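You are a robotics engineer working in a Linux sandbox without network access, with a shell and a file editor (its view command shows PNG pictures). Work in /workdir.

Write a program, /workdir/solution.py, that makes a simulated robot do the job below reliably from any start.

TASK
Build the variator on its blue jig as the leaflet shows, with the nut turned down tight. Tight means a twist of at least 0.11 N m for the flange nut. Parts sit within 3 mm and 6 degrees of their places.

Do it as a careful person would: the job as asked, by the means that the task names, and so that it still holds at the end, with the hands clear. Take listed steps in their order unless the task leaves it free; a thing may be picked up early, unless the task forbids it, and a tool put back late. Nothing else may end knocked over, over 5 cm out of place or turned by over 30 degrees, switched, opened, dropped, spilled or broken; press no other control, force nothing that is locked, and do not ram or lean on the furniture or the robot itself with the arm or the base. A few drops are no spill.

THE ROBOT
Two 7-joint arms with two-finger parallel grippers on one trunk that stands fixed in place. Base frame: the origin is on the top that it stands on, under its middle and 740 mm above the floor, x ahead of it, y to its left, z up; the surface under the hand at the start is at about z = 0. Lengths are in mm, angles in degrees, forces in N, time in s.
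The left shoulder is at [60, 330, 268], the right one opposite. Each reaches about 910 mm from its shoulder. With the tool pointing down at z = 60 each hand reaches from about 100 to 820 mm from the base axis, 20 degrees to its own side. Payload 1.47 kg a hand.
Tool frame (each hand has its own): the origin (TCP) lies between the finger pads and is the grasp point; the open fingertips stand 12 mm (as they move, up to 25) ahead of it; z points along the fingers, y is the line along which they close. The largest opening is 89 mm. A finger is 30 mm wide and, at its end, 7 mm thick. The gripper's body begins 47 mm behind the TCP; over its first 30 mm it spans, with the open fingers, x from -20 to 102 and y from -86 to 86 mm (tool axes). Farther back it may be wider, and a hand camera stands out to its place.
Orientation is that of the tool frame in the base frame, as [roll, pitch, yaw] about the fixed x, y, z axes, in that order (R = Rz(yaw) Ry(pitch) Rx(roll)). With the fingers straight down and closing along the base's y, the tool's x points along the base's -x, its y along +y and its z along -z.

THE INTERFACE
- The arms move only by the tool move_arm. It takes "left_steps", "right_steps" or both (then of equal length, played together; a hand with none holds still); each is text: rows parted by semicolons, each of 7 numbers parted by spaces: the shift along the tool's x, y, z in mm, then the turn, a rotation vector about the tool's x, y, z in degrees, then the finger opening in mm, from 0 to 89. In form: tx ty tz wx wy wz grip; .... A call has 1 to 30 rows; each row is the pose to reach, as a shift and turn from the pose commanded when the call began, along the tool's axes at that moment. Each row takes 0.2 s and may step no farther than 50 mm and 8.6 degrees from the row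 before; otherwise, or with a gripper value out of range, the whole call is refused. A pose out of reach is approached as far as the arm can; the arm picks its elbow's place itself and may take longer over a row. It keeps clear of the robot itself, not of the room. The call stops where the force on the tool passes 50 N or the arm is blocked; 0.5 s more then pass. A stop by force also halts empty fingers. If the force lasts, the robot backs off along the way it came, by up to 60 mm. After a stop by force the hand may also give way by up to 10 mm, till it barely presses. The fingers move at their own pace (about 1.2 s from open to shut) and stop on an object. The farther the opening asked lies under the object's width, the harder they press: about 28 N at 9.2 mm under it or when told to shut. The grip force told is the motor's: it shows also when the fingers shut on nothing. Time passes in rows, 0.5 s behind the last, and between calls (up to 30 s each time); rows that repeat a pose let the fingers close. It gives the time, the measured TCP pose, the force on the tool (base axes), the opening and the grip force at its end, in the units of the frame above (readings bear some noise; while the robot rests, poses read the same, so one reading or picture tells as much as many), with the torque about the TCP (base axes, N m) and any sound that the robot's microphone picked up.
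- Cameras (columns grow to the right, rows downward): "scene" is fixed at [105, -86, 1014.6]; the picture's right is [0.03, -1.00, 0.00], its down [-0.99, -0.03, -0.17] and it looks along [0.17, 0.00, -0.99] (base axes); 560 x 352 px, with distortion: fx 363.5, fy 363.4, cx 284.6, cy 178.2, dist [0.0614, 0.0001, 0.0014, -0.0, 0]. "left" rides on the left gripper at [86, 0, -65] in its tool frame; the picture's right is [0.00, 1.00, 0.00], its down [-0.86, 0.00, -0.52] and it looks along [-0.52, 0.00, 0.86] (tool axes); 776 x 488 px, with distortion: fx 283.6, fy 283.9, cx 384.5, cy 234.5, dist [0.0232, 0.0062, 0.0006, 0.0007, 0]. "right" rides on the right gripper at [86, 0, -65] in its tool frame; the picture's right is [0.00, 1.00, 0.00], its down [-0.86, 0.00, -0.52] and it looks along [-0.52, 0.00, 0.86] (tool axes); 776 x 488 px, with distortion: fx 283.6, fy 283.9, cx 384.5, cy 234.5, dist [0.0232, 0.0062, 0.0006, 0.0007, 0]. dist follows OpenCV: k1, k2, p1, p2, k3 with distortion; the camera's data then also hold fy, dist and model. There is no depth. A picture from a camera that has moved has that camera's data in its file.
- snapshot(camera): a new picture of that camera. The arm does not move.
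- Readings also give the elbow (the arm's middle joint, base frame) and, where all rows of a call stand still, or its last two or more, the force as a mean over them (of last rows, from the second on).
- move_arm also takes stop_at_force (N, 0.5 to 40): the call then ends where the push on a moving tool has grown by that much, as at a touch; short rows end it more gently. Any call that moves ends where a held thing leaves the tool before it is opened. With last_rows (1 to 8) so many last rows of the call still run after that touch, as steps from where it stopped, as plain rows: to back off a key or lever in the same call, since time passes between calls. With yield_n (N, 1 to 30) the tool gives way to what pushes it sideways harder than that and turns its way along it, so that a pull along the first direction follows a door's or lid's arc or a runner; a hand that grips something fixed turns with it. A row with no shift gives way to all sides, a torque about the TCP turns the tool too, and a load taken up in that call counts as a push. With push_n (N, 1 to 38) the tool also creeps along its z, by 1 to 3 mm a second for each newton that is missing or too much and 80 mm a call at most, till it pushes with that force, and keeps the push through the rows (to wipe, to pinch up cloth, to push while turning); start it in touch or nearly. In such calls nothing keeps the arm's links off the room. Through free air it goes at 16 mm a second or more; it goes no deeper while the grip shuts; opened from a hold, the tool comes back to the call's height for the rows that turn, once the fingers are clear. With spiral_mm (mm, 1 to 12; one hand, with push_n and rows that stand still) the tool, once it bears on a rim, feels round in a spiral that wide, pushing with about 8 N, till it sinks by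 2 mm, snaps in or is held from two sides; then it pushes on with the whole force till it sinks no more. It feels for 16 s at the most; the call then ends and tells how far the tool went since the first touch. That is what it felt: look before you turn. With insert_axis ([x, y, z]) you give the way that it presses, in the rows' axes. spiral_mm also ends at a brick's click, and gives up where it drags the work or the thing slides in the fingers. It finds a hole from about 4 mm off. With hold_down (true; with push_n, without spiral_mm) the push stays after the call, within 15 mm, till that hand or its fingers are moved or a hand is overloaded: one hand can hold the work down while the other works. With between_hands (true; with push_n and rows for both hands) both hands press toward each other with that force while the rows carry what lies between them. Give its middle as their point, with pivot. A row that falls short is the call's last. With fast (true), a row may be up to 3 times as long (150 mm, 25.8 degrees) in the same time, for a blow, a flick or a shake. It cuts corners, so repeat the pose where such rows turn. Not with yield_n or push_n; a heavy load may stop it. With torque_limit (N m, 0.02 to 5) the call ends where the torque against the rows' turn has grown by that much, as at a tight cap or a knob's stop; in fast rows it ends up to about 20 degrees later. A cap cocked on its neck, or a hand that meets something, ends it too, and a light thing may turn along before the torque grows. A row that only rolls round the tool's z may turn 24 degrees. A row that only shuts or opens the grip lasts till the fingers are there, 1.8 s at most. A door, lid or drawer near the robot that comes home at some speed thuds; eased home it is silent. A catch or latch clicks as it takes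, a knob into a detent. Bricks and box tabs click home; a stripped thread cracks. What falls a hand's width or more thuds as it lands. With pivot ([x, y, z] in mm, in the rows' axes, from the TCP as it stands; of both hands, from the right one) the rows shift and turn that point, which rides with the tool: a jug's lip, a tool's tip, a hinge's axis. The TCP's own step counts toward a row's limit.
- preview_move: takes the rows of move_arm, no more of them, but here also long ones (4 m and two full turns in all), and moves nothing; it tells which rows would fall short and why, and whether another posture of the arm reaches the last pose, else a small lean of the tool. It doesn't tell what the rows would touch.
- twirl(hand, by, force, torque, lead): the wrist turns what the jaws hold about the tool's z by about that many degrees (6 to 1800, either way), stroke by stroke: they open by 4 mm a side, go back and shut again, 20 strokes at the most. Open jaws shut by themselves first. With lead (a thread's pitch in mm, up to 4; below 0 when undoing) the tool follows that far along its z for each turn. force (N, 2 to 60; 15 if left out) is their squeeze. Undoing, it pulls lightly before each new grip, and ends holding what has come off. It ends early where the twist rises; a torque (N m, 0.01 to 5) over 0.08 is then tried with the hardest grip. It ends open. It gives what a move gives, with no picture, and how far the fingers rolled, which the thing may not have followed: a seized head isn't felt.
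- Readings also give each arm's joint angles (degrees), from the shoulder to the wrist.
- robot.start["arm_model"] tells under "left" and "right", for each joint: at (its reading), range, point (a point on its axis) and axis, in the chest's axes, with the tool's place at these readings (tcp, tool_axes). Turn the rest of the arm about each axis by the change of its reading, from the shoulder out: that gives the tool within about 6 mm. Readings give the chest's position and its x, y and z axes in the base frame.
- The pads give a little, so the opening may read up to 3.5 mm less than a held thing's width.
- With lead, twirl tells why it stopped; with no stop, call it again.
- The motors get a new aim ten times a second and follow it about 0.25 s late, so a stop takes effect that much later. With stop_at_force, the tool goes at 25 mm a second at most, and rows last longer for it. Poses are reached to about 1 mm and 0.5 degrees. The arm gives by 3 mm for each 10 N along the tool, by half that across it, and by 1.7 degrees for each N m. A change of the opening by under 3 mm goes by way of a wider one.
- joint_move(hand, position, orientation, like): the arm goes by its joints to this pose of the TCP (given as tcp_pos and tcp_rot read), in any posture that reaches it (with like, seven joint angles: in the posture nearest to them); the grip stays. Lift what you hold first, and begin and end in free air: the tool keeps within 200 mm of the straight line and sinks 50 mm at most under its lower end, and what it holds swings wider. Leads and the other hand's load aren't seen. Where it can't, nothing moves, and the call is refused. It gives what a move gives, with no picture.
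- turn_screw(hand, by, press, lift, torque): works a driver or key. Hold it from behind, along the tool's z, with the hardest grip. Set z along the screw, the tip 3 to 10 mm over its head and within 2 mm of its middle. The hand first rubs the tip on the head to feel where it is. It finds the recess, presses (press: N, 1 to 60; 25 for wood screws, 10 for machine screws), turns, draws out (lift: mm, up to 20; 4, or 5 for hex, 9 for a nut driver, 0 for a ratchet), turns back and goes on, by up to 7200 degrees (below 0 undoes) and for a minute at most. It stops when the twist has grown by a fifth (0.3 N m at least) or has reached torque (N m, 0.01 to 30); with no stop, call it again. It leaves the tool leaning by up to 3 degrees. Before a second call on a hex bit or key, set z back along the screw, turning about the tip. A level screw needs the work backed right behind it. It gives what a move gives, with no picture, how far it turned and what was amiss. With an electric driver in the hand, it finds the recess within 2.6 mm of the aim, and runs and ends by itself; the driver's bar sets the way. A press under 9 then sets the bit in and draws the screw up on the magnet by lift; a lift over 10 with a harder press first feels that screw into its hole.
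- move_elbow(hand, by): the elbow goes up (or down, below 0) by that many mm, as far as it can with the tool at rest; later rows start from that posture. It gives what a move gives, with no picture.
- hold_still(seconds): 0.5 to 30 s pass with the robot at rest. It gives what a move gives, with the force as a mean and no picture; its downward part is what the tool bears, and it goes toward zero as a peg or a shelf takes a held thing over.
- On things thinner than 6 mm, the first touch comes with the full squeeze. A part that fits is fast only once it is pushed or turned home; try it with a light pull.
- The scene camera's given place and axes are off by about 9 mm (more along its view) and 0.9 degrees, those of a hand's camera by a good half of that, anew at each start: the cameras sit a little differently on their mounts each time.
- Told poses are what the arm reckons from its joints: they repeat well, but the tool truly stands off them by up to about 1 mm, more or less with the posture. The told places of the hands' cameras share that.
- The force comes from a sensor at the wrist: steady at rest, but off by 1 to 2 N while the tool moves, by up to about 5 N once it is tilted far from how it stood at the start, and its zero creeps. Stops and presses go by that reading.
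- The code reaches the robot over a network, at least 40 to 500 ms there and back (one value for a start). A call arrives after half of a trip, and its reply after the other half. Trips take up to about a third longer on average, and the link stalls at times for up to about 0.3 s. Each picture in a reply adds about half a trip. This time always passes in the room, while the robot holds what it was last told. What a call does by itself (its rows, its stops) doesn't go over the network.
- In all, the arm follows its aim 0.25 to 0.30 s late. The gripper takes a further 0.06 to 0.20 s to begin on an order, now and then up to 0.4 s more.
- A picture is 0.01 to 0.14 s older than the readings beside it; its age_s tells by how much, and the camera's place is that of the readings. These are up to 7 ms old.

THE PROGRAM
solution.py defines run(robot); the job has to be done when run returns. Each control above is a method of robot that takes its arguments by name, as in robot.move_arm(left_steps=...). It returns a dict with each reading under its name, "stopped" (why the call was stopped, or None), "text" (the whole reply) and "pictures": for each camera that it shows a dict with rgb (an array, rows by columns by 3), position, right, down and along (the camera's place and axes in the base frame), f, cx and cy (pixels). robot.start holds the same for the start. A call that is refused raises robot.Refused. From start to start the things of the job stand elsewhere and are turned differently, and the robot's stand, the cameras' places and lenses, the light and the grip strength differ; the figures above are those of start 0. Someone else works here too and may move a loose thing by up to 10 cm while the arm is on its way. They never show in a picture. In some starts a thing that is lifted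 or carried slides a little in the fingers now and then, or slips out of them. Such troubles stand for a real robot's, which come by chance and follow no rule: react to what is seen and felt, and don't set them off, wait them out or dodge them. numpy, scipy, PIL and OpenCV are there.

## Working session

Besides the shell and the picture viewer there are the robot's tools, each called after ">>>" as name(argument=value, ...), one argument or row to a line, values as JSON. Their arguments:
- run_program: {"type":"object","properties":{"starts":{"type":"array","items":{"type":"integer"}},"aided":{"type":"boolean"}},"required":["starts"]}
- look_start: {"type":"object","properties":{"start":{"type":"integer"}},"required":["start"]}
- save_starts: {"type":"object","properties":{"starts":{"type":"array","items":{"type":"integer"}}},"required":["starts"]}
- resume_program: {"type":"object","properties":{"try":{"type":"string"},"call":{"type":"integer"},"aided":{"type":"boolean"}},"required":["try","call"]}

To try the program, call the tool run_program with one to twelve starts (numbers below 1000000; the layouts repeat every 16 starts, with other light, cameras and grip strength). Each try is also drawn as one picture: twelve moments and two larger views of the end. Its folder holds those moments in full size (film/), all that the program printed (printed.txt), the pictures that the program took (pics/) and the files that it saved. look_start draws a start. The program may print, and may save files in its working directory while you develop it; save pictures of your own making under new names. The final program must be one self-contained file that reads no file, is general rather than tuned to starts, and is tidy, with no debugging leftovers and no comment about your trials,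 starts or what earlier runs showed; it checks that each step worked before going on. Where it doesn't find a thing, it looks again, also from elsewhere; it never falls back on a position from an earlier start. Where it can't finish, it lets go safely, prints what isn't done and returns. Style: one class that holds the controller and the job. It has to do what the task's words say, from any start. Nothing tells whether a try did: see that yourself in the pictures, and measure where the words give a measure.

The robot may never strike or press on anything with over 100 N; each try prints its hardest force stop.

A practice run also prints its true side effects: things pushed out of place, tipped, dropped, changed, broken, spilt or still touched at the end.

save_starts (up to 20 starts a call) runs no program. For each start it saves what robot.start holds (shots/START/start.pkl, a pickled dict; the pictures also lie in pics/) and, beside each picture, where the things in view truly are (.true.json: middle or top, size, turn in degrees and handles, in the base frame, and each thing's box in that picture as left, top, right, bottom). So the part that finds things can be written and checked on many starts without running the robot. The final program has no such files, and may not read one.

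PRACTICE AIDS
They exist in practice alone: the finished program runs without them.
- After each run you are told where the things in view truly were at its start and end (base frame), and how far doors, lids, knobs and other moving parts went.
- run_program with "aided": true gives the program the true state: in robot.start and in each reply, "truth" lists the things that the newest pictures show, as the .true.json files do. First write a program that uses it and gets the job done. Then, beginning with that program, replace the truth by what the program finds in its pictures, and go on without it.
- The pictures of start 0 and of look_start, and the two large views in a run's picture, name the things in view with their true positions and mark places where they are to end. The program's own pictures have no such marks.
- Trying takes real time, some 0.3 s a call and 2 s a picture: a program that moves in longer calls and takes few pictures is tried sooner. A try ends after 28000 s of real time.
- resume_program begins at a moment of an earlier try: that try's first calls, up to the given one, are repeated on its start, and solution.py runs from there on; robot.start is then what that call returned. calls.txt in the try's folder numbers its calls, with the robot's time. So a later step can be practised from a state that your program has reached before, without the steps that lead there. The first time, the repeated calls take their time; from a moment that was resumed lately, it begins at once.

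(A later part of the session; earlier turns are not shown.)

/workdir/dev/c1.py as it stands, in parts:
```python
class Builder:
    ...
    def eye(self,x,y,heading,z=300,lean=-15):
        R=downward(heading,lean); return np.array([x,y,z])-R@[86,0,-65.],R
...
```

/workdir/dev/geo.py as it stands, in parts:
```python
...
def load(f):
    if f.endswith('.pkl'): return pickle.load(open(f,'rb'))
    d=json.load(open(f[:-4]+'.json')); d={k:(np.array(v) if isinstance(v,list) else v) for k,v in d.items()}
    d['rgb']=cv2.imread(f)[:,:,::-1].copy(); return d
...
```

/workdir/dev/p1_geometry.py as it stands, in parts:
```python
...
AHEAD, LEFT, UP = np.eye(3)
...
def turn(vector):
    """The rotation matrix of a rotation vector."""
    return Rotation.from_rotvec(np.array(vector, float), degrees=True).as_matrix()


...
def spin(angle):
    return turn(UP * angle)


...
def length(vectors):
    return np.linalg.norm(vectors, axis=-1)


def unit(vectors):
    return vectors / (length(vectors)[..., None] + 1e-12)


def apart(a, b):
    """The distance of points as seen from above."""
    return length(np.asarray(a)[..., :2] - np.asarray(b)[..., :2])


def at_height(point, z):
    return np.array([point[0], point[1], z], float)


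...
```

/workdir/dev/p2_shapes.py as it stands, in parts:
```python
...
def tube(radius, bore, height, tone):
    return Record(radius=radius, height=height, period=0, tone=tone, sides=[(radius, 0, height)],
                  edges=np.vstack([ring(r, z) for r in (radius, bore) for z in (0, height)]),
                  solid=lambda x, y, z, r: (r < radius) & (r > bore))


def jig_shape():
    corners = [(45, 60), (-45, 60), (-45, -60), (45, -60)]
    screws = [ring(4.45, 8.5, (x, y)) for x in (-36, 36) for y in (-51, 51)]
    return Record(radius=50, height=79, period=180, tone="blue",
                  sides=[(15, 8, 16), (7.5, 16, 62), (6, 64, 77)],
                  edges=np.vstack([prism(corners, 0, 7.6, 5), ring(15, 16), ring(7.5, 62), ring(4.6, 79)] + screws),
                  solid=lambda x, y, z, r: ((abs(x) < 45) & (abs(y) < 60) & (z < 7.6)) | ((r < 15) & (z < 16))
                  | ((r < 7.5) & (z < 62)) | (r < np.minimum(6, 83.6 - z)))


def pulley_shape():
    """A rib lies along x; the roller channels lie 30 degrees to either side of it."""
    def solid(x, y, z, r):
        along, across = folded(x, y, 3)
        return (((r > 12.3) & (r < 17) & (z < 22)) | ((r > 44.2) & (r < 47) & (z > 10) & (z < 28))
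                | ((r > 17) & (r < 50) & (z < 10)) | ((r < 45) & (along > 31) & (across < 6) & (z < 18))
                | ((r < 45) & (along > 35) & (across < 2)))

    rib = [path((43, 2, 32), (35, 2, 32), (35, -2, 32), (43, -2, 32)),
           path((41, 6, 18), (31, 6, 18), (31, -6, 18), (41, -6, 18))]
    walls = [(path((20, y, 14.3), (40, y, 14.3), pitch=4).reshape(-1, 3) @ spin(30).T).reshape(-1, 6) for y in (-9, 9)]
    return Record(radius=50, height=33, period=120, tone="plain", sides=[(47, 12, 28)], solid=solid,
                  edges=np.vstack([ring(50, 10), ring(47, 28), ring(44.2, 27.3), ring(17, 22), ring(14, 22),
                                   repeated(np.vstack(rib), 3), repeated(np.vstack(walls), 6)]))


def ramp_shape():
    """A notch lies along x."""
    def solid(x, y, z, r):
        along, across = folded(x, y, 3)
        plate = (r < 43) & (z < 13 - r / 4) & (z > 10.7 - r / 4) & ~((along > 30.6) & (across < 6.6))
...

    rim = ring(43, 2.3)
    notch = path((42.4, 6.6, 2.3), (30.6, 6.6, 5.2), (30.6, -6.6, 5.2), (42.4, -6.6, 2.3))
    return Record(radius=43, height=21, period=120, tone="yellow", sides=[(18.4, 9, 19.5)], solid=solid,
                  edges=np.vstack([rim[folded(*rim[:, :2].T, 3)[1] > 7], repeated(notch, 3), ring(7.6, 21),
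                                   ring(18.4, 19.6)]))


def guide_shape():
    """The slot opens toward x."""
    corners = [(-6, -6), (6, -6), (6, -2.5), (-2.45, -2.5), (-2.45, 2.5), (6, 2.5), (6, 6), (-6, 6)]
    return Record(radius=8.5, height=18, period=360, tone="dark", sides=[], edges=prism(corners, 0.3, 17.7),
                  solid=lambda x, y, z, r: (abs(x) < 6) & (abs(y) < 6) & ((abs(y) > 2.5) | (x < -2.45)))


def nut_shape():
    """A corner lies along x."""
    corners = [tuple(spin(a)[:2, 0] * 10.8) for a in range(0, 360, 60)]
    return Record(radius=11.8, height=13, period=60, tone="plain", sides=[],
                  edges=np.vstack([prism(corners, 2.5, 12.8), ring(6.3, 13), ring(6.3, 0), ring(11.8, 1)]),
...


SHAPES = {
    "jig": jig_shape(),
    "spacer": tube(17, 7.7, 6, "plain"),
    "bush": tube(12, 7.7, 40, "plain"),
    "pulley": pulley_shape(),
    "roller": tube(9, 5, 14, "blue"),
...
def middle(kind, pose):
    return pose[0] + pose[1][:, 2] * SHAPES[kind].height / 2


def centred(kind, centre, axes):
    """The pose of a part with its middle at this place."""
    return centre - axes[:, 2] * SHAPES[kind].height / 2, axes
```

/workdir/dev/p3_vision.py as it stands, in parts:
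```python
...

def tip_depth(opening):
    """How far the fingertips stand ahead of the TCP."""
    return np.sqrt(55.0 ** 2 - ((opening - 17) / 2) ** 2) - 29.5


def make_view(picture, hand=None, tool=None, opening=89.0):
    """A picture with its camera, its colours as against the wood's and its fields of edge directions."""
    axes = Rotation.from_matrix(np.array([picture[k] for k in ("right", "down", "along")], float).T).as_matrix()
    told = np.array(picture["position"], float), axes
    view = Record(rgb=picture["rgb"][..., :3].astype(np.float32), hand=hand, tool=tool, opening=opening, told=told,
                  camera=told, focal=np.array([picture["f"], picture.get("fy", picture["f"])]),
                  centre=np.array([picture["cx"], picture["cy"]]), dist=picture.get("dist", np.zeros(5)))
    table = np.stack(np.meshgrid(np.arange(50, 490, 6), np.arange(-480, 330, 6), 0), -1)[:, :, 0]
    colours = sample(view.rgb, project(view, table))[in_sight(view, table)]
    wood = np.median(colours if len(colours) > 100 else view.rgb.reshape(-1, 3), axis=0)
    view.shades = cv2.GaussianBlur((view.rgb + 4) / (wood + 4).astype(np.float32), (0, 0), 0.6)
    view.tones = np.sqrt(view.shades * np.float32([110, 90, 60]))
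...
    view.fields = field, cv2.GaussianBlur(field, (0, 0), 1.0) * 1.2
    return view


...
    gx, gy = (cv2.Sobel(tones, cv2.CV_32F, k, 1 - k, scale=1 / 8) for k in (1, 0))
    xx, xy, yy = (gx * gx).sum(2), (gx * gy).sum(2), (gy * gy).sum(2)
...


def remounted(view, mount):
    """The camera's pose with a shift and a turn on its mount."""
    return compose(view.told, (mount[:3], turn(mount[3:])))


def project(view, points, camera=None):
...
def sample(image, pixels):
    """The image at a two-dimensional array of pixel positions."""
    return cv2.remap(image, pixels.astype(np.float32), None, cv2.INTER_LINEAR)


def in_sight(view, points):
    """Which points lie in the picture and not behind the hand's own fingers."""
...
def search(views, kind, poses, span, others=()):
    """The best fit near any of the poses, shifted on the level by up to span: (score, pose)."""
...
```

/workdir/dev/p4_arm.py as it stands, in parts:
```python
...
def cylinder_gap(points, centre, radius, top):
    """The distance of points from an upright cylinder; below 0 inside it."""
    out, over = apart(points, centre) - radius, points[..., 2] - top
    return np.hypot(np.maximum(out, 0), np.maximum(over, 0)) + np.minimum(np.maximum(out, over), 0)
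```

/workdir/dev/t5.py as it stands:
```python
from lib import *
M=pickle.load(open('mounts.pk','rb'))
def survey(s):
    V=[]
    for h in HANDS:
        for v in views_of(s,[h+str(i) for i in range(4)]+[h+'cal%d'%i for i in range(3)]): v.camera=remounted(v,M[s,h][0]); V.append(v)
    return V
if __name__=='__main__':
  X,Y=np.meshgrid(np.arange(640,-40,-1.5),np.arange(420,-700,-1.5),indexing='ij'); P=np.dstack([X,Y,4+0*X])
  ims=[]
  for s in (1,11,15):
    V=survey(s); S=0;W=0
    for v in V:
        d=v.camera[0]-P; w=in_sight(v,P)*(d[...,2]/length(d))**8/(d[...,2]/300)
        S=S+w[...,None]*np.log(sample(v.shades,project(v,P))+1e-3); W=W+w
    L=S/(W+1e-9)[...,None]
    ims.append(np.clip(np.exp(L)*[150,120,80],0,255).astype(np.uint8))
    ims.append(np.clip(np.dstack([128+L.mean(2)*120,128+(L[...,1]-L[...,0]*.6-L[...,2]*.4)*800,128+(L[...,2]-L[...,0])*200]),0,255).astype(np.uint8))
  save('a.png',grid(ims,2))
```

View /workdir/dev/a.png

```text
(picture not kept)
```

```bash
cd /workdir/dev; python - <<'E'
s=open('p3_vision.py').read()
old=s[s.index("    gx, gy = (cv2.Sobel(view.tones"):s.index("def remounted(")]
new='''    field = edge_field(view.tones)
    view.fields = field, cv2.GaussianBlur(field, (0, 0), 1.0) * 1.2
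    return view


def edge_field(tones):
    """At each pixel the edge's strength (up to 1) and its doubled direction, as a vector."""
    gx, gy = (cv2.Sobel(tones, cv2.CV_32F, k, 1 - k, scale=1 / 8) for k in (1, 0))
    xx, xy, yy = (gx * gx).sum(2), (gx * gy).sum(2), (gy * gy).sum(2)
    return np.dstack([xx - yy, 2 * xy]) / (xx + yy + 0.25 ** 2)[..., None]


'''
s=s.replace(old,new)
open('p3_vision.py','w').write(s)
E
cat > p5_map.py <<'E'
# ---------------------------------------------------------------- the table from above
# Maps have a pixel for each mm; rows run along x and columns along y.

MAP_CORNER, MAP_SIZE = np.array([-60, -720]), (760, 1200)


def map_points(z, step=1):
    x, y = (MAP_CORNER[k] + np.arange(0, MAP_SIZE[k], step) + (step - 1) / 2 for k in (0, 1))
    return np.stack(np.broadcast_arrays(x[:, None], y, z), -1)


def map_value(image, points):
    cells = np.clip(np.round(points[..., :2] - MAP_CORNER).astype(int), 0, np.array(MAP_SIZE) - 1)
    return image[cells[..., 0], cells[..., 1]]


def vantage(view, points):
    """How well a view shows these points: high from near and from straight above, 0 if hidden."""
    ray = view.camera[0] - points
    seen = in_sight(view, points)
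    for x, y, radius, top in FIXTURES:
        share = np.clip(((np.array([x, y]) - points[..., :2]) * ray[..., :2]).sum(-1) / (apart(ray, UP) ** 2 + 1), 0, 1)
        seen &= cylinder_gap(points + ray * share[..., None], (x, y), radius, top) > 0
    return seen * unit(ray)[..., 2] ** 6 * (300 / length(ray)) ** 2


def overhead(views, z):
    """The views merged into a map of colours at one height, and the weight behind each pixel."""
    points, total, weights = map_points(z, 5), 0, 1e-6
    for view in views:
        pixels = cv2.resize(project(view, points).astype(np.float32), MAP_SIZE[::-1])
        weight = vantage(view, points).astype(np.float32)
        weight *= cv2.blur(cv2.erode(np.float32(weight > 0), np.ones((3, 3))), (3, 3))
        weight = cv2.resize(weight, MAP_SIZE[::-1])
        total, weights = total + sample(view.shades, pixels) * weight[..., None], weights + weight
    return (total + 1e-6) / weights[..., None], weights


def colour_marks(shades):
    """Lightness, blueness and yellowness as against the wood."""
    red, green, blue = np.moveaxis(np.log(shades + 1e-3), -1, 0)
    return (red + green + blue) / 3, blue - red, green - 0.6 * red - 0.4 * blue


def surroundings(image, size):
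    """The median of a map over a window of this size."""
    coarse = cv2.resize(image, None, fx=0.125, fy=0.125, interpolation=cv2.INTER_AREA)
    return cv2.resize(ndimage.median_filter(coarse, size // 8), image.shape[::-1])


E
cat > t7.py <<'E'
from lib import *
FIXTURES=((60,330,50,330),(60,-330,50,330),(0,0,50,110))
import lib; lib.FIXTURES=FIXTURES
from t5 import survey
import time
np.set_printoptions(suppress=True,precision=2,linewidth=190)
NAMES={'spacer ring':'spacer','pulley bush':'bush','pulley half':'pulley','ramp plate':'ramp','roller weight':'roller','slide guide':'guide','thick washer':'washer','flange nut':'nut','grooved batten':'batten','variator leaflet':'leaflet'}
def truth(V):
    T={}
    for v in V:
        for t in v.truth:
            if t['name'] in NAMES: T[(NAMES[t['name']],)+tuple(t['centre'])]=t
    return [(k[0],np.array(k[1:]),t) for k,t in T.items()]
if __name__=='__main__':
  M=pickle.load(open('mounts.pk','rb')); R={}
  for s in range(16):
    V=survey(s); T=truth(V); t=time.time(); O,W=overhead(V,10); t=time.time()-t
    L,U,Y=colour_marks(O); L0=L-surroundings(L,120)
    F=cv2.GaussianBlur(np.dstack([L0,U,Y]),(0,0),3)
    for k,c,tt in T:
        if k=='roller' and c[2]>12: k='roller_hi'
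        if k=='ramp': c=c+[26,0,0]
        if k=='leaflet': c=c+[-91,0,0]
        R.setdefault(k,[]).append(map_value(F,c))
    j=M[s,'right'][1][0]
    R.setdefault('plate',[]).extend(map_value(F,j+np.array([[0,40,0],[0,-40,0],[30,0,0]])))
    R.setdefault('wall',[]).append(map_value(F,j+[0,-525,0]))
    P=np.c_[np.random.uniform(20,480,300),np.random.uniform(-480,200,300),np.zeros(300)]
    ok=(apart(P,j)>85)&(apart(P,(60,-330))>70)&(apart(P,(0,0))>70)
    for k,c,tt in T: ok&=apart(P,c)>{'batten':125,'pulley':60,'ramp':52}.get(k,25)
    R.setdefault('wood',[]).extend(map_value(F,P[ok]))
    print(s,len(T),round(t,2),end='; ')
  print()
  for k,v in R.items(): print(k.ljust(10),*[np.percentile(np.array(v)[:,i],[0,2,50,98,100]) for i in range(3)])
E
python t7.py
```

```text
0 17 0.39; 1 17 0.33; 2 17 0.33; 3 17 0.33; 4 16 0.33; 5 17 0.33; 6 17 0.33; 7 17 0.35; 8 16 0.34; 9 17 0.34; 10 16 0.34; 11 16 0.35; 12 17 0.34; 13 17 0.35; 14 16 0.34; 15 16 0.35; 
spacer     [-1.23 -1.21 -1.05 -0.65 -0.62] [-0.11 -0.11 -0.03  0.57  0.78] [-0.04 -0.03  0.    0.01  0.01]
bush       [-0.87 -0.76 -0.16  0.02  0.03] [-0.01  0.    0.07  0.12  0.12] [-0.    0.    0.01  0.01  0.01]
pulley     [-1.54 -1.54 -1.16 -0.9  -0.88] [-0.27 -0.25 -0.13 -0.06 -0.05] [-0.02 -0.02  0.    0.04  0.04]
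ramp       [-0.29 -0.26 -0.09  0.    0.01] [-0.32 -0.32 -0.3  -0.27 -0.27] [0.1  0.1  0.12 0.12 0.12]
roller     [-0.56 -0.39 -0.13 -0.01  0.01] [-0.48  0.36  1.24  1.35  1.36] [-0.03 -0.01  0.01  0.04  0.11]
guide      [-1.15 -1.13 -0.93 -0.72 -0.71] [0.12 0.13 0.2  0.27 0.28] [-0.03 -0.02 -0.01 -0.   -0.  ]
washer     [-0.49 -0.46 -0.26 -0.07 -0.05] [0.09 0.09 0.17 0.25 0.26] [-0.   -0.    0.01  0.02  0.02]
nut        [-1.22 -1.2  -0.84 -0.49 -0.46] [-0.02 -0.01  0.06  0.2   0.22] [-0.   -0.    0.02  0.04  0.04]
batten     [-0.21 -0.2  -0.13 -0.05 -0.03] [-0.18 -0.16 -0.1  -0.02 -0.01] [-0.06 -0.05 -0.05 -0.04 -0.04]
leaflet    [0.36 0.36 0.44 0.52 0.53] [0.31 0.31 0.34 0.36 0.37] [-0.01 -0.01 -0.    0.    0.  ]
plate      [-0.21 -0.2  -0.07  0.18  0.19] [0.56 0.61 0.77 0.84 0.87] [-0.01  0.    0.01  0.02  0.02]
wall       [-0.09 -0.08  0.01  0.24  0.33] [0.   0.   0.29 0.31 0.31] [-0.01 -0.01 -0.01  0.    0.  ]
wood       [-0.37 -0.14  0.01  0.11  0.2 ] [-0.13 -0.09 -0.02  0.06  0.18] [-0.02 -0.01  0.    0.02  0.03]
roller_hi  [-0.22 -0.22 -0.08  0.03  0.04] [0.98 0.98 1.18 1.27 1.27] [-0.02 -0.02  0.    0.03  0.03]
```

```bash
cd /workdir/dev; python - <<'E'
s=open('p5_map.py').read()
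s=s.replace("MAP_CORNER, MAP_SIZE = np.array([-60, -720]), (760, 1200)\n","MAP_CORNER, MAP_SIZE = np.array([-60, -720]), (760, 1200)\nFIXTURES = (60, 330, 50, 330), (60, -330, 50, 330), (0, 0, 50, 110)  # the robot's feet: x, y, radius, top\n")
s+='''def likeness(views, kind, tumbled=False):
    """A map that is high where a part of this kind may be."""
    shape = SHAPES[kind]
    shades, weights = overhead(views, shape.mark[0] if not tumbled else shape.radius)
    light, blue, _ = colour_marks(shades)
    if shape.tone == "blue":
        found = cv2.GaussianBlur(np.maximum(blue - 0.2, 0), (0, 0), shape.radius / 2)
    elif shape.tone == "dark":
        found = cv2.GaussianBlur(surroundings(light, 80) - light, (0, 0), 4) - 0.25
    else:
        field = edge_field(np.sqrt(shades * WOOD))
        if tumbled:
            found = cv2.GaussianBlur(length(field), (0, 0), 7) - 0.15
        else:
            rows, columns = np.mgrid[-50:51, -50:51]
            rings = sum(np.exp(-(np.hypot(rows, columns) - radius) ** 2) / radius for radius in shape.mark[1:])
            doubled = 2 * np.arctan2(rows, columns)
            found = sum(cv2.filter2D(field[..., k], -1, rings * wave(doubled) / rings.sum())
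                        for k, wave in enumerate((np.cos, np.sin))) - 0.15
    return found * (weights > 0.01)


def peaks(image, spacing, count):
    """The places of a map's highest peaks over 0."""
    top = cv2.dilate(image, np.ones((spacing, spacing), np.uint8))
    cells = np.argwhere((image == top) & (image > 0))
    return [at_height(cell + MAP_CORNER, 0) for cell in sorted(cells, key=lambda cell: -image[tuple(cell)])[:count]]


def resting_poses(kind, spot, floors=(0,), tumbled=False):
    """The ways in which a part may rest at a spot."""
    shape = SHAPES[kind]
    stances = [(np.eye(3), shape.height / 2, shape.period)]
    if kind == "roller" or (tumbled and kind == "bush"):
        stances.append((turn(AHEAD * 90), shape.radius, 180))
    if tumbled and kind == "guide":
        stances += [(turn(AHEAD * 90), 6, 360), (turn(LEFT * 90), 6, 180), (turn(LEFT * -90), 6, 180)]
    if tumbled and kind == "nut":
        stances += [(turn(AHEAD * 180), 6.5, 60), (turn(AHEAD * 102) @ spin(0), 10.5, 360)]
    step = 15 if shape.radius < 20 else 4
    return [centred(kind, at_height(spot, floor + rest), spin(angle) @ axes)
            for floor in floors for axes, rest, period in stances for angle in range(0, max(period, 1), step)]


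def best_views(views, point, count=2):
    ranked = sorted(views, key=lambda view: -vantage(view, point))
    return [view for view in ranked[:count] if vantage(view, point) > 0.1 * vantage(ranked[0], point)]


'''
open('p5_map.py','w').write(s)
s=open('p3_vision.py').read()
s=s.replace("np.float32([110, 90, 60])","WOOD").replace("def tip_depth","WOOD = np.float32([110, 90, 60])\n\n\ndef tip_depth")
open('p3_vision.py','w').write(s)
s=open('p2_shapes.py').read()
s=s.replace("period=0, tone=tone, sides","period=0, tone=tone, mark=(height, radius, bore),\n                  sides")
s=s.replace('period=180, tone="blue",','period=180, tone="blue", mark=(8,),')
s=s.replace('height=33, period=120, tone="plain",','height=33, period=120, tone="plain", mark=(22, 17, 14),')
s=s.replace('period=120, tone="yellow",','period=120, tone="plain", mark=(2, 43),')
s=s.replace('period=360, tone="dark",','period=360, tone="dark", mark=(10,),')
s=s.replace('period=60, tone="plain",','period=60, tone="plain", mark=(13, 10, 6.3),')
open('p2_shapes.py','w').write(s)
E
cat > t8.py <<'E'
from t7 import *
import sys
R={}
for s in range(int(sys.argv[1]),16,2):
    V=survey(s); T=truth(V); t=time.time()
    for kind in ('spacer','bush','pulley','ramp','washer','nut','guide','roller'):
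        Lk=likeness(V,kind); Lk[575:]=0; Lk[:,1040:]=0; Lk[:50]=0
        tr=[c for k,c,_ in T if k==kind]; hit=set()
        for rank,p in enumerate(peaks(Lk,15,len(tr)+(8 if kind in('guide','roller') else 3))):
            vs=best_views(V,p+5*UP)
            if not vs: continue
            sc,pose=search(vs,kind,resting_poses(kind,p,(0,8) if kind=='roller' else (0,)),3 if SHAPES[kind].tone=='plain' else 6)
            c=middle(kind,pose); d=[apart(c,x) for x in tr]; k=int(np.argmin(d)); ok=d[k]<4
            if ok: hit.add(k)
            near=min(T,key=lambda t:apart(t[1],c))
            R.setdefault(kind,[]).append((ok,sc,rank,float(map_value(Lk,p)),s,c,d[k],near[0] if apart(near[1],c)<(50 if near[0] in('pulley','ramp') else 15) else '-'))
        for k in range(len(tr)):
            if k not in hit: print('MISSED',s,kind,tr[k])
    print(s,round(time.time()-t,1),end='; ',flush=True)
pickle.dump(R,open('det%s.pk'%sys.argv[1],'wb'))
E
cat > t9.py <<'E'
import pickle,numpy as np
np.set_printoptions(suppress=True,precision=2,linewidth=190)
A,B=[pickle.load(open('det%d.pk'%i,'rb')) for i in (0,1)]
for k in A:
    r=A[k]+B[k]; g=[x for x in r if x[0]]; b=sorted([x for x in r if not x[0]],key=lambda x:-x[1])
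    print(k,'true sc',np.sort([x[1] for x in g])[:5],np.median([x[1] for x in g]).round(2),'rank',max(x[2] for x in g),'lk',np.min([x[3] for x in g]).round(2),'err',np.max([x[6] for x in g]).round(1))
    print('    false',[(round(float(x[1]),2),x[4],x[7],x[5].round().tolist()) for x in b[:5]])
E
export OMP_NUM_THREADS=1; (python t8.py 0 & python t8.py 1; wait); echo; python t9.py
```

```text
1 8.9; MISSED 0 roller [ 235. -252.    9.]
0 9.2; 3 8.7; 2 8.5; 5 8.6; 4 8.9; MISSED 7 guide [ 219. -179.    9.]
7 8.8; 6 8.7; MISSED 9 spacer [ 194. -160.    3.]
9 8.9; 8 9.2; 11 9.3; 10 9.9; 13 9.8; 12 9.3; 15 8.2; 14 8.3; 
spacer true sc [0.62 0.63 0.65 0.65 0.66] 0.72 rank 1 lk 0.5 err 1.4
    false [(0.64, 5, 'washer', [134.0, -144.0, 3.0]), (0.62, 12, 'washer', [313.0, -226.0, 3.0]), (0.61, 7, 'washer', [413.0, -329.0, 3.0]), (0.6, 10, 'washer', [339.0, -154.0, 3.0]), (0.6, 11, 'washer', [490.0, -18.0, 3.0])]
bush true sc [0.6  0.65 0.66 0.68 0.68] 0.71 rank 0 lk 0.75 err 1.4
    false [(0.48, 1, '-', [251.0, 250.0, 20.0]), (0.43, 6, '-', [202.0, 299.0, 20.0]), (0.4, 5, '-', [249.0, 252.0, 20.0]), (0.4, 2, 'nut', [175.0, -147.0, 20.0]), (0.39, 0, '-', [250.0, 251.0, 20.0])]
pulley true sc [0.73 0.75 0.75 0.76 0.77] 0.78 rank 0 lk 0.72 err 1.6
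    false [(0.25, 0, '-', [302.0, -146.0, 16.0]), (0.23, 6, '-', [251.0, -96.0, 16.0]), (0.23, 4, '-', [301.0, -46.0, 16.0]), (0.23, 9, '-', [302.0, -44.0, 16.0]), (0.23, 5, '-', [303.0, -145.0, 16.0])]
ramp true sc [0.67 0.71 0.74 0.75 0.76] 0.77 rank 0 lk 0.34 err 1.7
    false [(0.31, 0, 'pulley', [326.0, 5.0, 10.0]), (0.3, 3, 'pulley', [136.0, -27.0, 10.0]), (0.29, 4, 'pulley', [444.0, -34.0, 10.0]), (0.29, 2, 'pulley', [275.0, 129.0, 10.0]), (0.28, 1, 'pulley', [446.0, -143.0, 10.0])]
washer true sc [0.75 0.81 0.82 0.85 0.86] 0.89 rank 0 lk 0.72 err 1.9
    false [(0.59, 0, 'nut', [425.0, 24.0, 2.0]), (0.59, 8, 'nut', [504.0, -223.0, 2.0]), (0.55, 9, 'nut', [309.0, -143.0, 2.0]), (0.54, 15, 'pulley', [293.0, 200.0, 2.0]), (0.53, 10, 'nut', [501.0, -101.0, 2.0])]
nut true sc [0.58 0.63 0.65 0.65 0.66] 0.67 rank 1 lk 0.71 err 2.1
    false [(0.58, 15, 'roller', [306.0, -226.0, 6.0]), (0.54, 10, 'pulley', [228.0, 203.0, 6.0]), (0.5, 0, 'pulley', [321.0, 6.0, 6.0]), (0.48, 10, 'guide', [414.0, -394.0, 6.0]), (0.48, 6, 'roller', [384.0, -229.0, 6.0])]
guide true sc [0.39 0.39 0.39 0.44 0.44] 0.57 rank 10 lk 0.33 err 4.0
    false [(0.56, 7, '-', [14.0, -497.0, 9.0]), (0.45, 7, '-', [60.0, -496.0, 9.0]), (0.43, 12, 'nut', [487.0, -270.0, 9.0]), (0.4, 8, 'roller', [47.0, -155.0, 9.0]), (0.39, 8, 'nut', [499.0, -220.0, 9.0])]
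roller true sc [0.43 0.46 0.48 0.48 0.49] 0.67 rank 11 lk 0.34 err 2.7
    false [(0.72, 10, '-', [40.0, -276.0, 17.0]), (0.71, 4, '-', [40.0, -278.0, 17.0]), (0.67, 14, '-', [41.0, -275.0, 17.0]), (0.65, 2, '-', [24.0, 287.0, 9.0]), (0.64, 5, '-', [48.0, -274.0, 17.0])]
```

```bash
cd /workdir; ls; ls dev; wc -l dev/*.py; cat dev/p1_geometry.py dev/p2_shapes.py
```

```text
dev
pics
runs
shots
solution.py
start0
a.png
b.png
ba.py
base.py
c.png
c1.py
cal003.pk
det0.pk
det1.pk
e1.py
e2.py
e3.py
e4.py
e5.py
fake.py
geo.py
kin.py
lib.py
m1.py
m2.py
m3.py
m4.py
meas.py
mounts.pk
ov.py
p1_geometry.py
p2_shapes.py
p3_vision.py
p4_arm.py
p5_map.py
scenes0.png
scenes1.png
t1.py
t2.py
t3.py
t4.py
t5.py
t6.py
t7.py
t8.py
t9.py
   60 dev/ba.py
   39 dev/base.py
   96 dev/c1.py
   12 dev/e1.py
   34 dev/e2.py
   29 dev/e3.py
   24 dev/e4.py
   18 dev/e5.py
   15 dev/fake.py
   42 dev/geo.py
   25 dev/kin.py
   23 dev/lib.py
   19 dev/m1.py
   26 dev/m2.py
   49 dev/m3.py
   20 dev/m4.py
   45 dev/meas.py
   26 dev/ov.py
   81 dev/p1_geometry.py
  123 dev/p2_shapes.py
  201 dev/p3_vision.py
   78 dev/p4_arm.py
  100 dev/p5_map.py
   14 dev/t1.py
   16 dev/t2.py
    7 dev/t3.py
   18 dev/t4.py
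   19 dev/t5.py
    8 dev/t6.py
   34 dev/t7.py
   20 dev/t8.py
    7 dev/t9.py
 1328 total
"""Builds the variator on its jig with a two-armed robot.

Lengths are in mm, angles in degrees. A pose is a pair (position, rotation matrix).
"""
import itertools
from types import SimpleNamespace as Record

import cv2
import numpy as np
from scipy import ndimage
from scipy.optimize import least_squares
from scipy.spatial.transform import Rotation

HANDS = ("right", "left")
AHEAD, LEFT, UP = np.eye(3)


# ---------------------------------------------------------------- geometry

def turn(vector):
    """The rotation matrix of a rotation vector."""
    return Rotation.from_rotvec(np.array(vector, float), degrees=True).as_matrix()


def turn_vector(matrix):
    return Rotation.from_matrix(matrix).as_rotvec(degrees=True)


def spin(angle):
    return turn(UP * angle)


def bearing(vector):
    return np.degrees(np.arctan2(vector[1], vector[0]))


def wrap(angle, period=360.0):
    return (angle + period / 2) % period - period / 2


def length(vectors):
    return np.linalg.norm(vectors, axis=-1)


def unit(vectors):
    return vectors / (length(vectors)[..., None] + 1e-12)


def apart(a, b):
    """The distance of points as seen from above."""
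    return length(np.asarray(a)[..., :2] - np.asarray(b)[..., :2])


def at_height(point, z):
    return np.array([point[0], point[1], z], float)


def downward(heading, lean=0.0):
    """Tool axes with the fingers down and the camera looking toward the heading.

    A lean over 0 swings the fingertips toward the heading and lowers the camera.
    """
    return spin(heading) @ turn(-LEFT * lean) @ np.diag([-1.0, 1.0, -1.0])


def compose(a, b):
    return a[0] + a[1] @ b[0], a[1] @ b[1]


def invert(pose):
    return -pose[1].T @ pose[0], pose[1].T


def raised(pose, by):
    return pose[0] + UP * by, pose[1]


def place_points(pose, points):
    return points @ pose[1].T + pose[0]


# ---------------------------------------------------------------- the parts
# Each shape stands on z = 0 of its own frame. Edges are rows of a point and a tangent;
# "sides" are cylinders (radius, foot, top), whose outline depends on the view.

def ring(radius, z, centre=(0, 0)):
    a = np.linspace(0, 2 * np.pi, int(np.clip(radius * 5, 16, 84)), endpoint=False)
    return np.c_[centre[0] + radius * np.cos(a), centre[1] + radius * np.sin(a), z + 0 * a,
                 -np.sin(a), np.cos(a), 0 * a]


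def path(*corners, pitch=1.5):
    rows = []
    for a, b in itertools.pairwise(np.array(corners, float)):
        count = max(1, int(length(b - a) / pitch))
        share = (np.arange(count)[:, None] + 0.5) / count
        rows.append(np.c_[a + share * (b - a), np.tile(unit(b - a), (count, 1))])
    return np.vstack(rows)


def prism(corners, foot, top, pitch=1.5):
    loops = [path(*[(x, y, z) for x, y in corners + corners[:1]], pitch=pitch) for z in (foot, top)]
    return np.vstack(loops + [path((x, y, foot), (x, y, top), pitch=pitch) for x, y in corners])


def repeated(edges, times):
    return np.vstack([(edges.reshape(-1, 3) @ spin(360 * k / times).T).reshape(-1, 6) for k in range(times)])


def folded(x, y, times):
    """Coordinates along and across the nearest of so many equally spaced spokes."""
    angle = wrap(np.arctan2(y, x), 2 * np.pi / times)
    return np.hypot(x, y) * np.cos(angle), np.hypot(x, y) * np.abs(np.sin(angle))


def tube(radius, bore, height, tone):
    return Record(radius=radius, height=height, period=0, tone=tone, mark=(height, radius, bore),
                  sides=[(radius, 0, height)],
                  edges=np.vstack([ring(r, z) for r in (radius, bore) for z in (0, height)]),
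                  solid=lambda x, y, z, r: (r < radius) & (r > bore))


def jig_shape():
    corners = [(45, 60), (-45, 60), (-45, -60), (45, -60)]
    screws = [ring(4.45, 8.5, (x, y)) for x in (-36, 36) for y in (-51, 51)]
    return Record(radius=50, height=79, period=180, tone="blue", mark=(8,),
                  sides=[(15, 8, 16), (7.5, 16, 62), (6, 64, 77)],
                  edges=np.vstack([prism(corners, 0, 7.6, 5), ring(15, 16), ring(7.5, 62), ring(4.6, 79)] + screws),
                  solid=lambda x, y, z, r: ((abs(x) < 45) & (abs(y) < 60) & (z < 7.6)) | ((r < 15) & (z < 16))
                  | ((r < 7.5) & (z < 62)) | (r < np.minimum(6, 83.6 - z)))


def pulley_shape():
    """A rib lies along x; the roller channels lie 30 degrees to either side of it."""
    def solid(x, y, z, r):
        along, across = folded(x, y, 3)
        return (((r > 12.3) & (r < 17) & (z < 22)) | ((r > 44.2) & (r < 47) & (z > 10) & (z < 28))
                | ((r > 17) & (r < 50) & (z < 10)) | ((r < 45) & (along > 31) & (across < 6) & (z < 18))
                | ((r < 45) & (along > 35) & (across < 2)))

    rib = [path((43, 2, 32), (35, 2, 32), (35, -2, 32), (43, -2, 32)),
           path((41, 6, 18), (31, 6, 18), (31, -6, 18), (41, -6, 18))]
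    walls = [(path((20, y, 14.3), (40, y, 14.3), pitch=4).reshape(-1, 3) @ spin(30).T).reshape(-1, 6) for y in (-9, 9)]
    return Record(radius=50, height=33, period=120, tone="plain", mark=(22, 17, 14), sides=[(47, 12, 28)], solid=solid,
                  edges=np.vstack([ring(50, 10), ring(47, 28), ring(44.2, 27.3), ring(17, 22), ring(14, 22),
                                   repeated(np.vstack(rib), 3), repeated(np.vstack(walls), 6)]))


def ramp_shape():
    """A notch lies along x."""
    def solid(x, y, z, r):
        along, across = folded(x, y, 3)
        plate = (r < 43) & (z < 13 - r / 4) & (z > 10.7 - r / 4) & ~((along > 30.6) & (across < 6.6))
        return np.where(r < 18.4, (r > 7.6) & (z > 6) & (r + z < 38), plate)

    rim = ring(43, 2.3)
    notch = path((42.4, 6.6, 2.3), (30.6, 6.6, 5.2), (30.6, -6.6, 5.2), (42.4, -6.6, 2.3))
    return Record(radius=43, height=21, period=120, tone="plain", mark=(2, 43), sides=[(18.4, 9, 19.5)], solid=solid,
                  edges=np.vstack([rim[folded(*rim[:, :2].T, 3)[1] > 7], repeated(notch, 3), ring(7.6, 21),
                                   ring(18.4, 19.6)]))


def guide_shape():
    """The slot opens toward x."""
    corners = [(-6, -6), (6, -6), (6, -2.5), (-2.45, -2.5), (-2.45, 2.5), (6, 2.5), (6, 6), (-6, 6)]
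    return Record(radius=8.5, height=18, period=360, tone="dark", mark=(10,), sides=[], edges=prism(corners, 0.3, 17.7),
                  solid=lambda x, y, z, r: (abs(x) < 6) & (abs(y) < 6) & ((abs(y) > 2.5) | (x < -2.45)))


def nut_shape():
    """A corner lies along x."""
    corners = [tuple(spin(a)[:2, 0] * 10.8) for a in range(0, 360, 60)]
    return Record(radius=11.8, height=13, period=60, tone="plain", mark=(13, 10, 6.3), sides=[],
                  edges=np.vstack([prism(corners, 2.5, 12.8), ring(6.3, 13), ring(6.3, 0), ring(11.8, 1)]),
                  solid=lambda x, y, z, r: (r > 6.3) & np.where(z < 1, r < 11.8, folded(y, x, 6)[0] < 9.35))


SHAPES = {
    "jig": jig_shape(),
    "spacer": tube(17, 7.7, 6, "plain"),
    "bush": tube(12, 7.7, 40, "plain"),
    "pulley": pulley_shape(),
    "roller": tube(9, 5, 14, "blue"),
    "ramp": ramp_shape(),
    "guide": guide_shape(),
    "washer": tube(14, 6.5, 4.5, "plain"),
    "nut": nut_shape(),
}


def is_inside(kind, points):
    x, y, z = np.moveaxis(points, -1, 0)
    return (z > 0) & (z < SHAPES[kind].height) & SHAPES[kind].solid(x, y, z, np.hypot(x, y))


def middle(kind, pose):
    return pose[0] + pose[1][:, 2] * SHAPES[kind].height / 2


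def centred(kind, centre, axes):
    """The pose of a part with its middle at this place."""
    return centre - axes[:, 2] * SHAPES[kind].height / 2, axes
```

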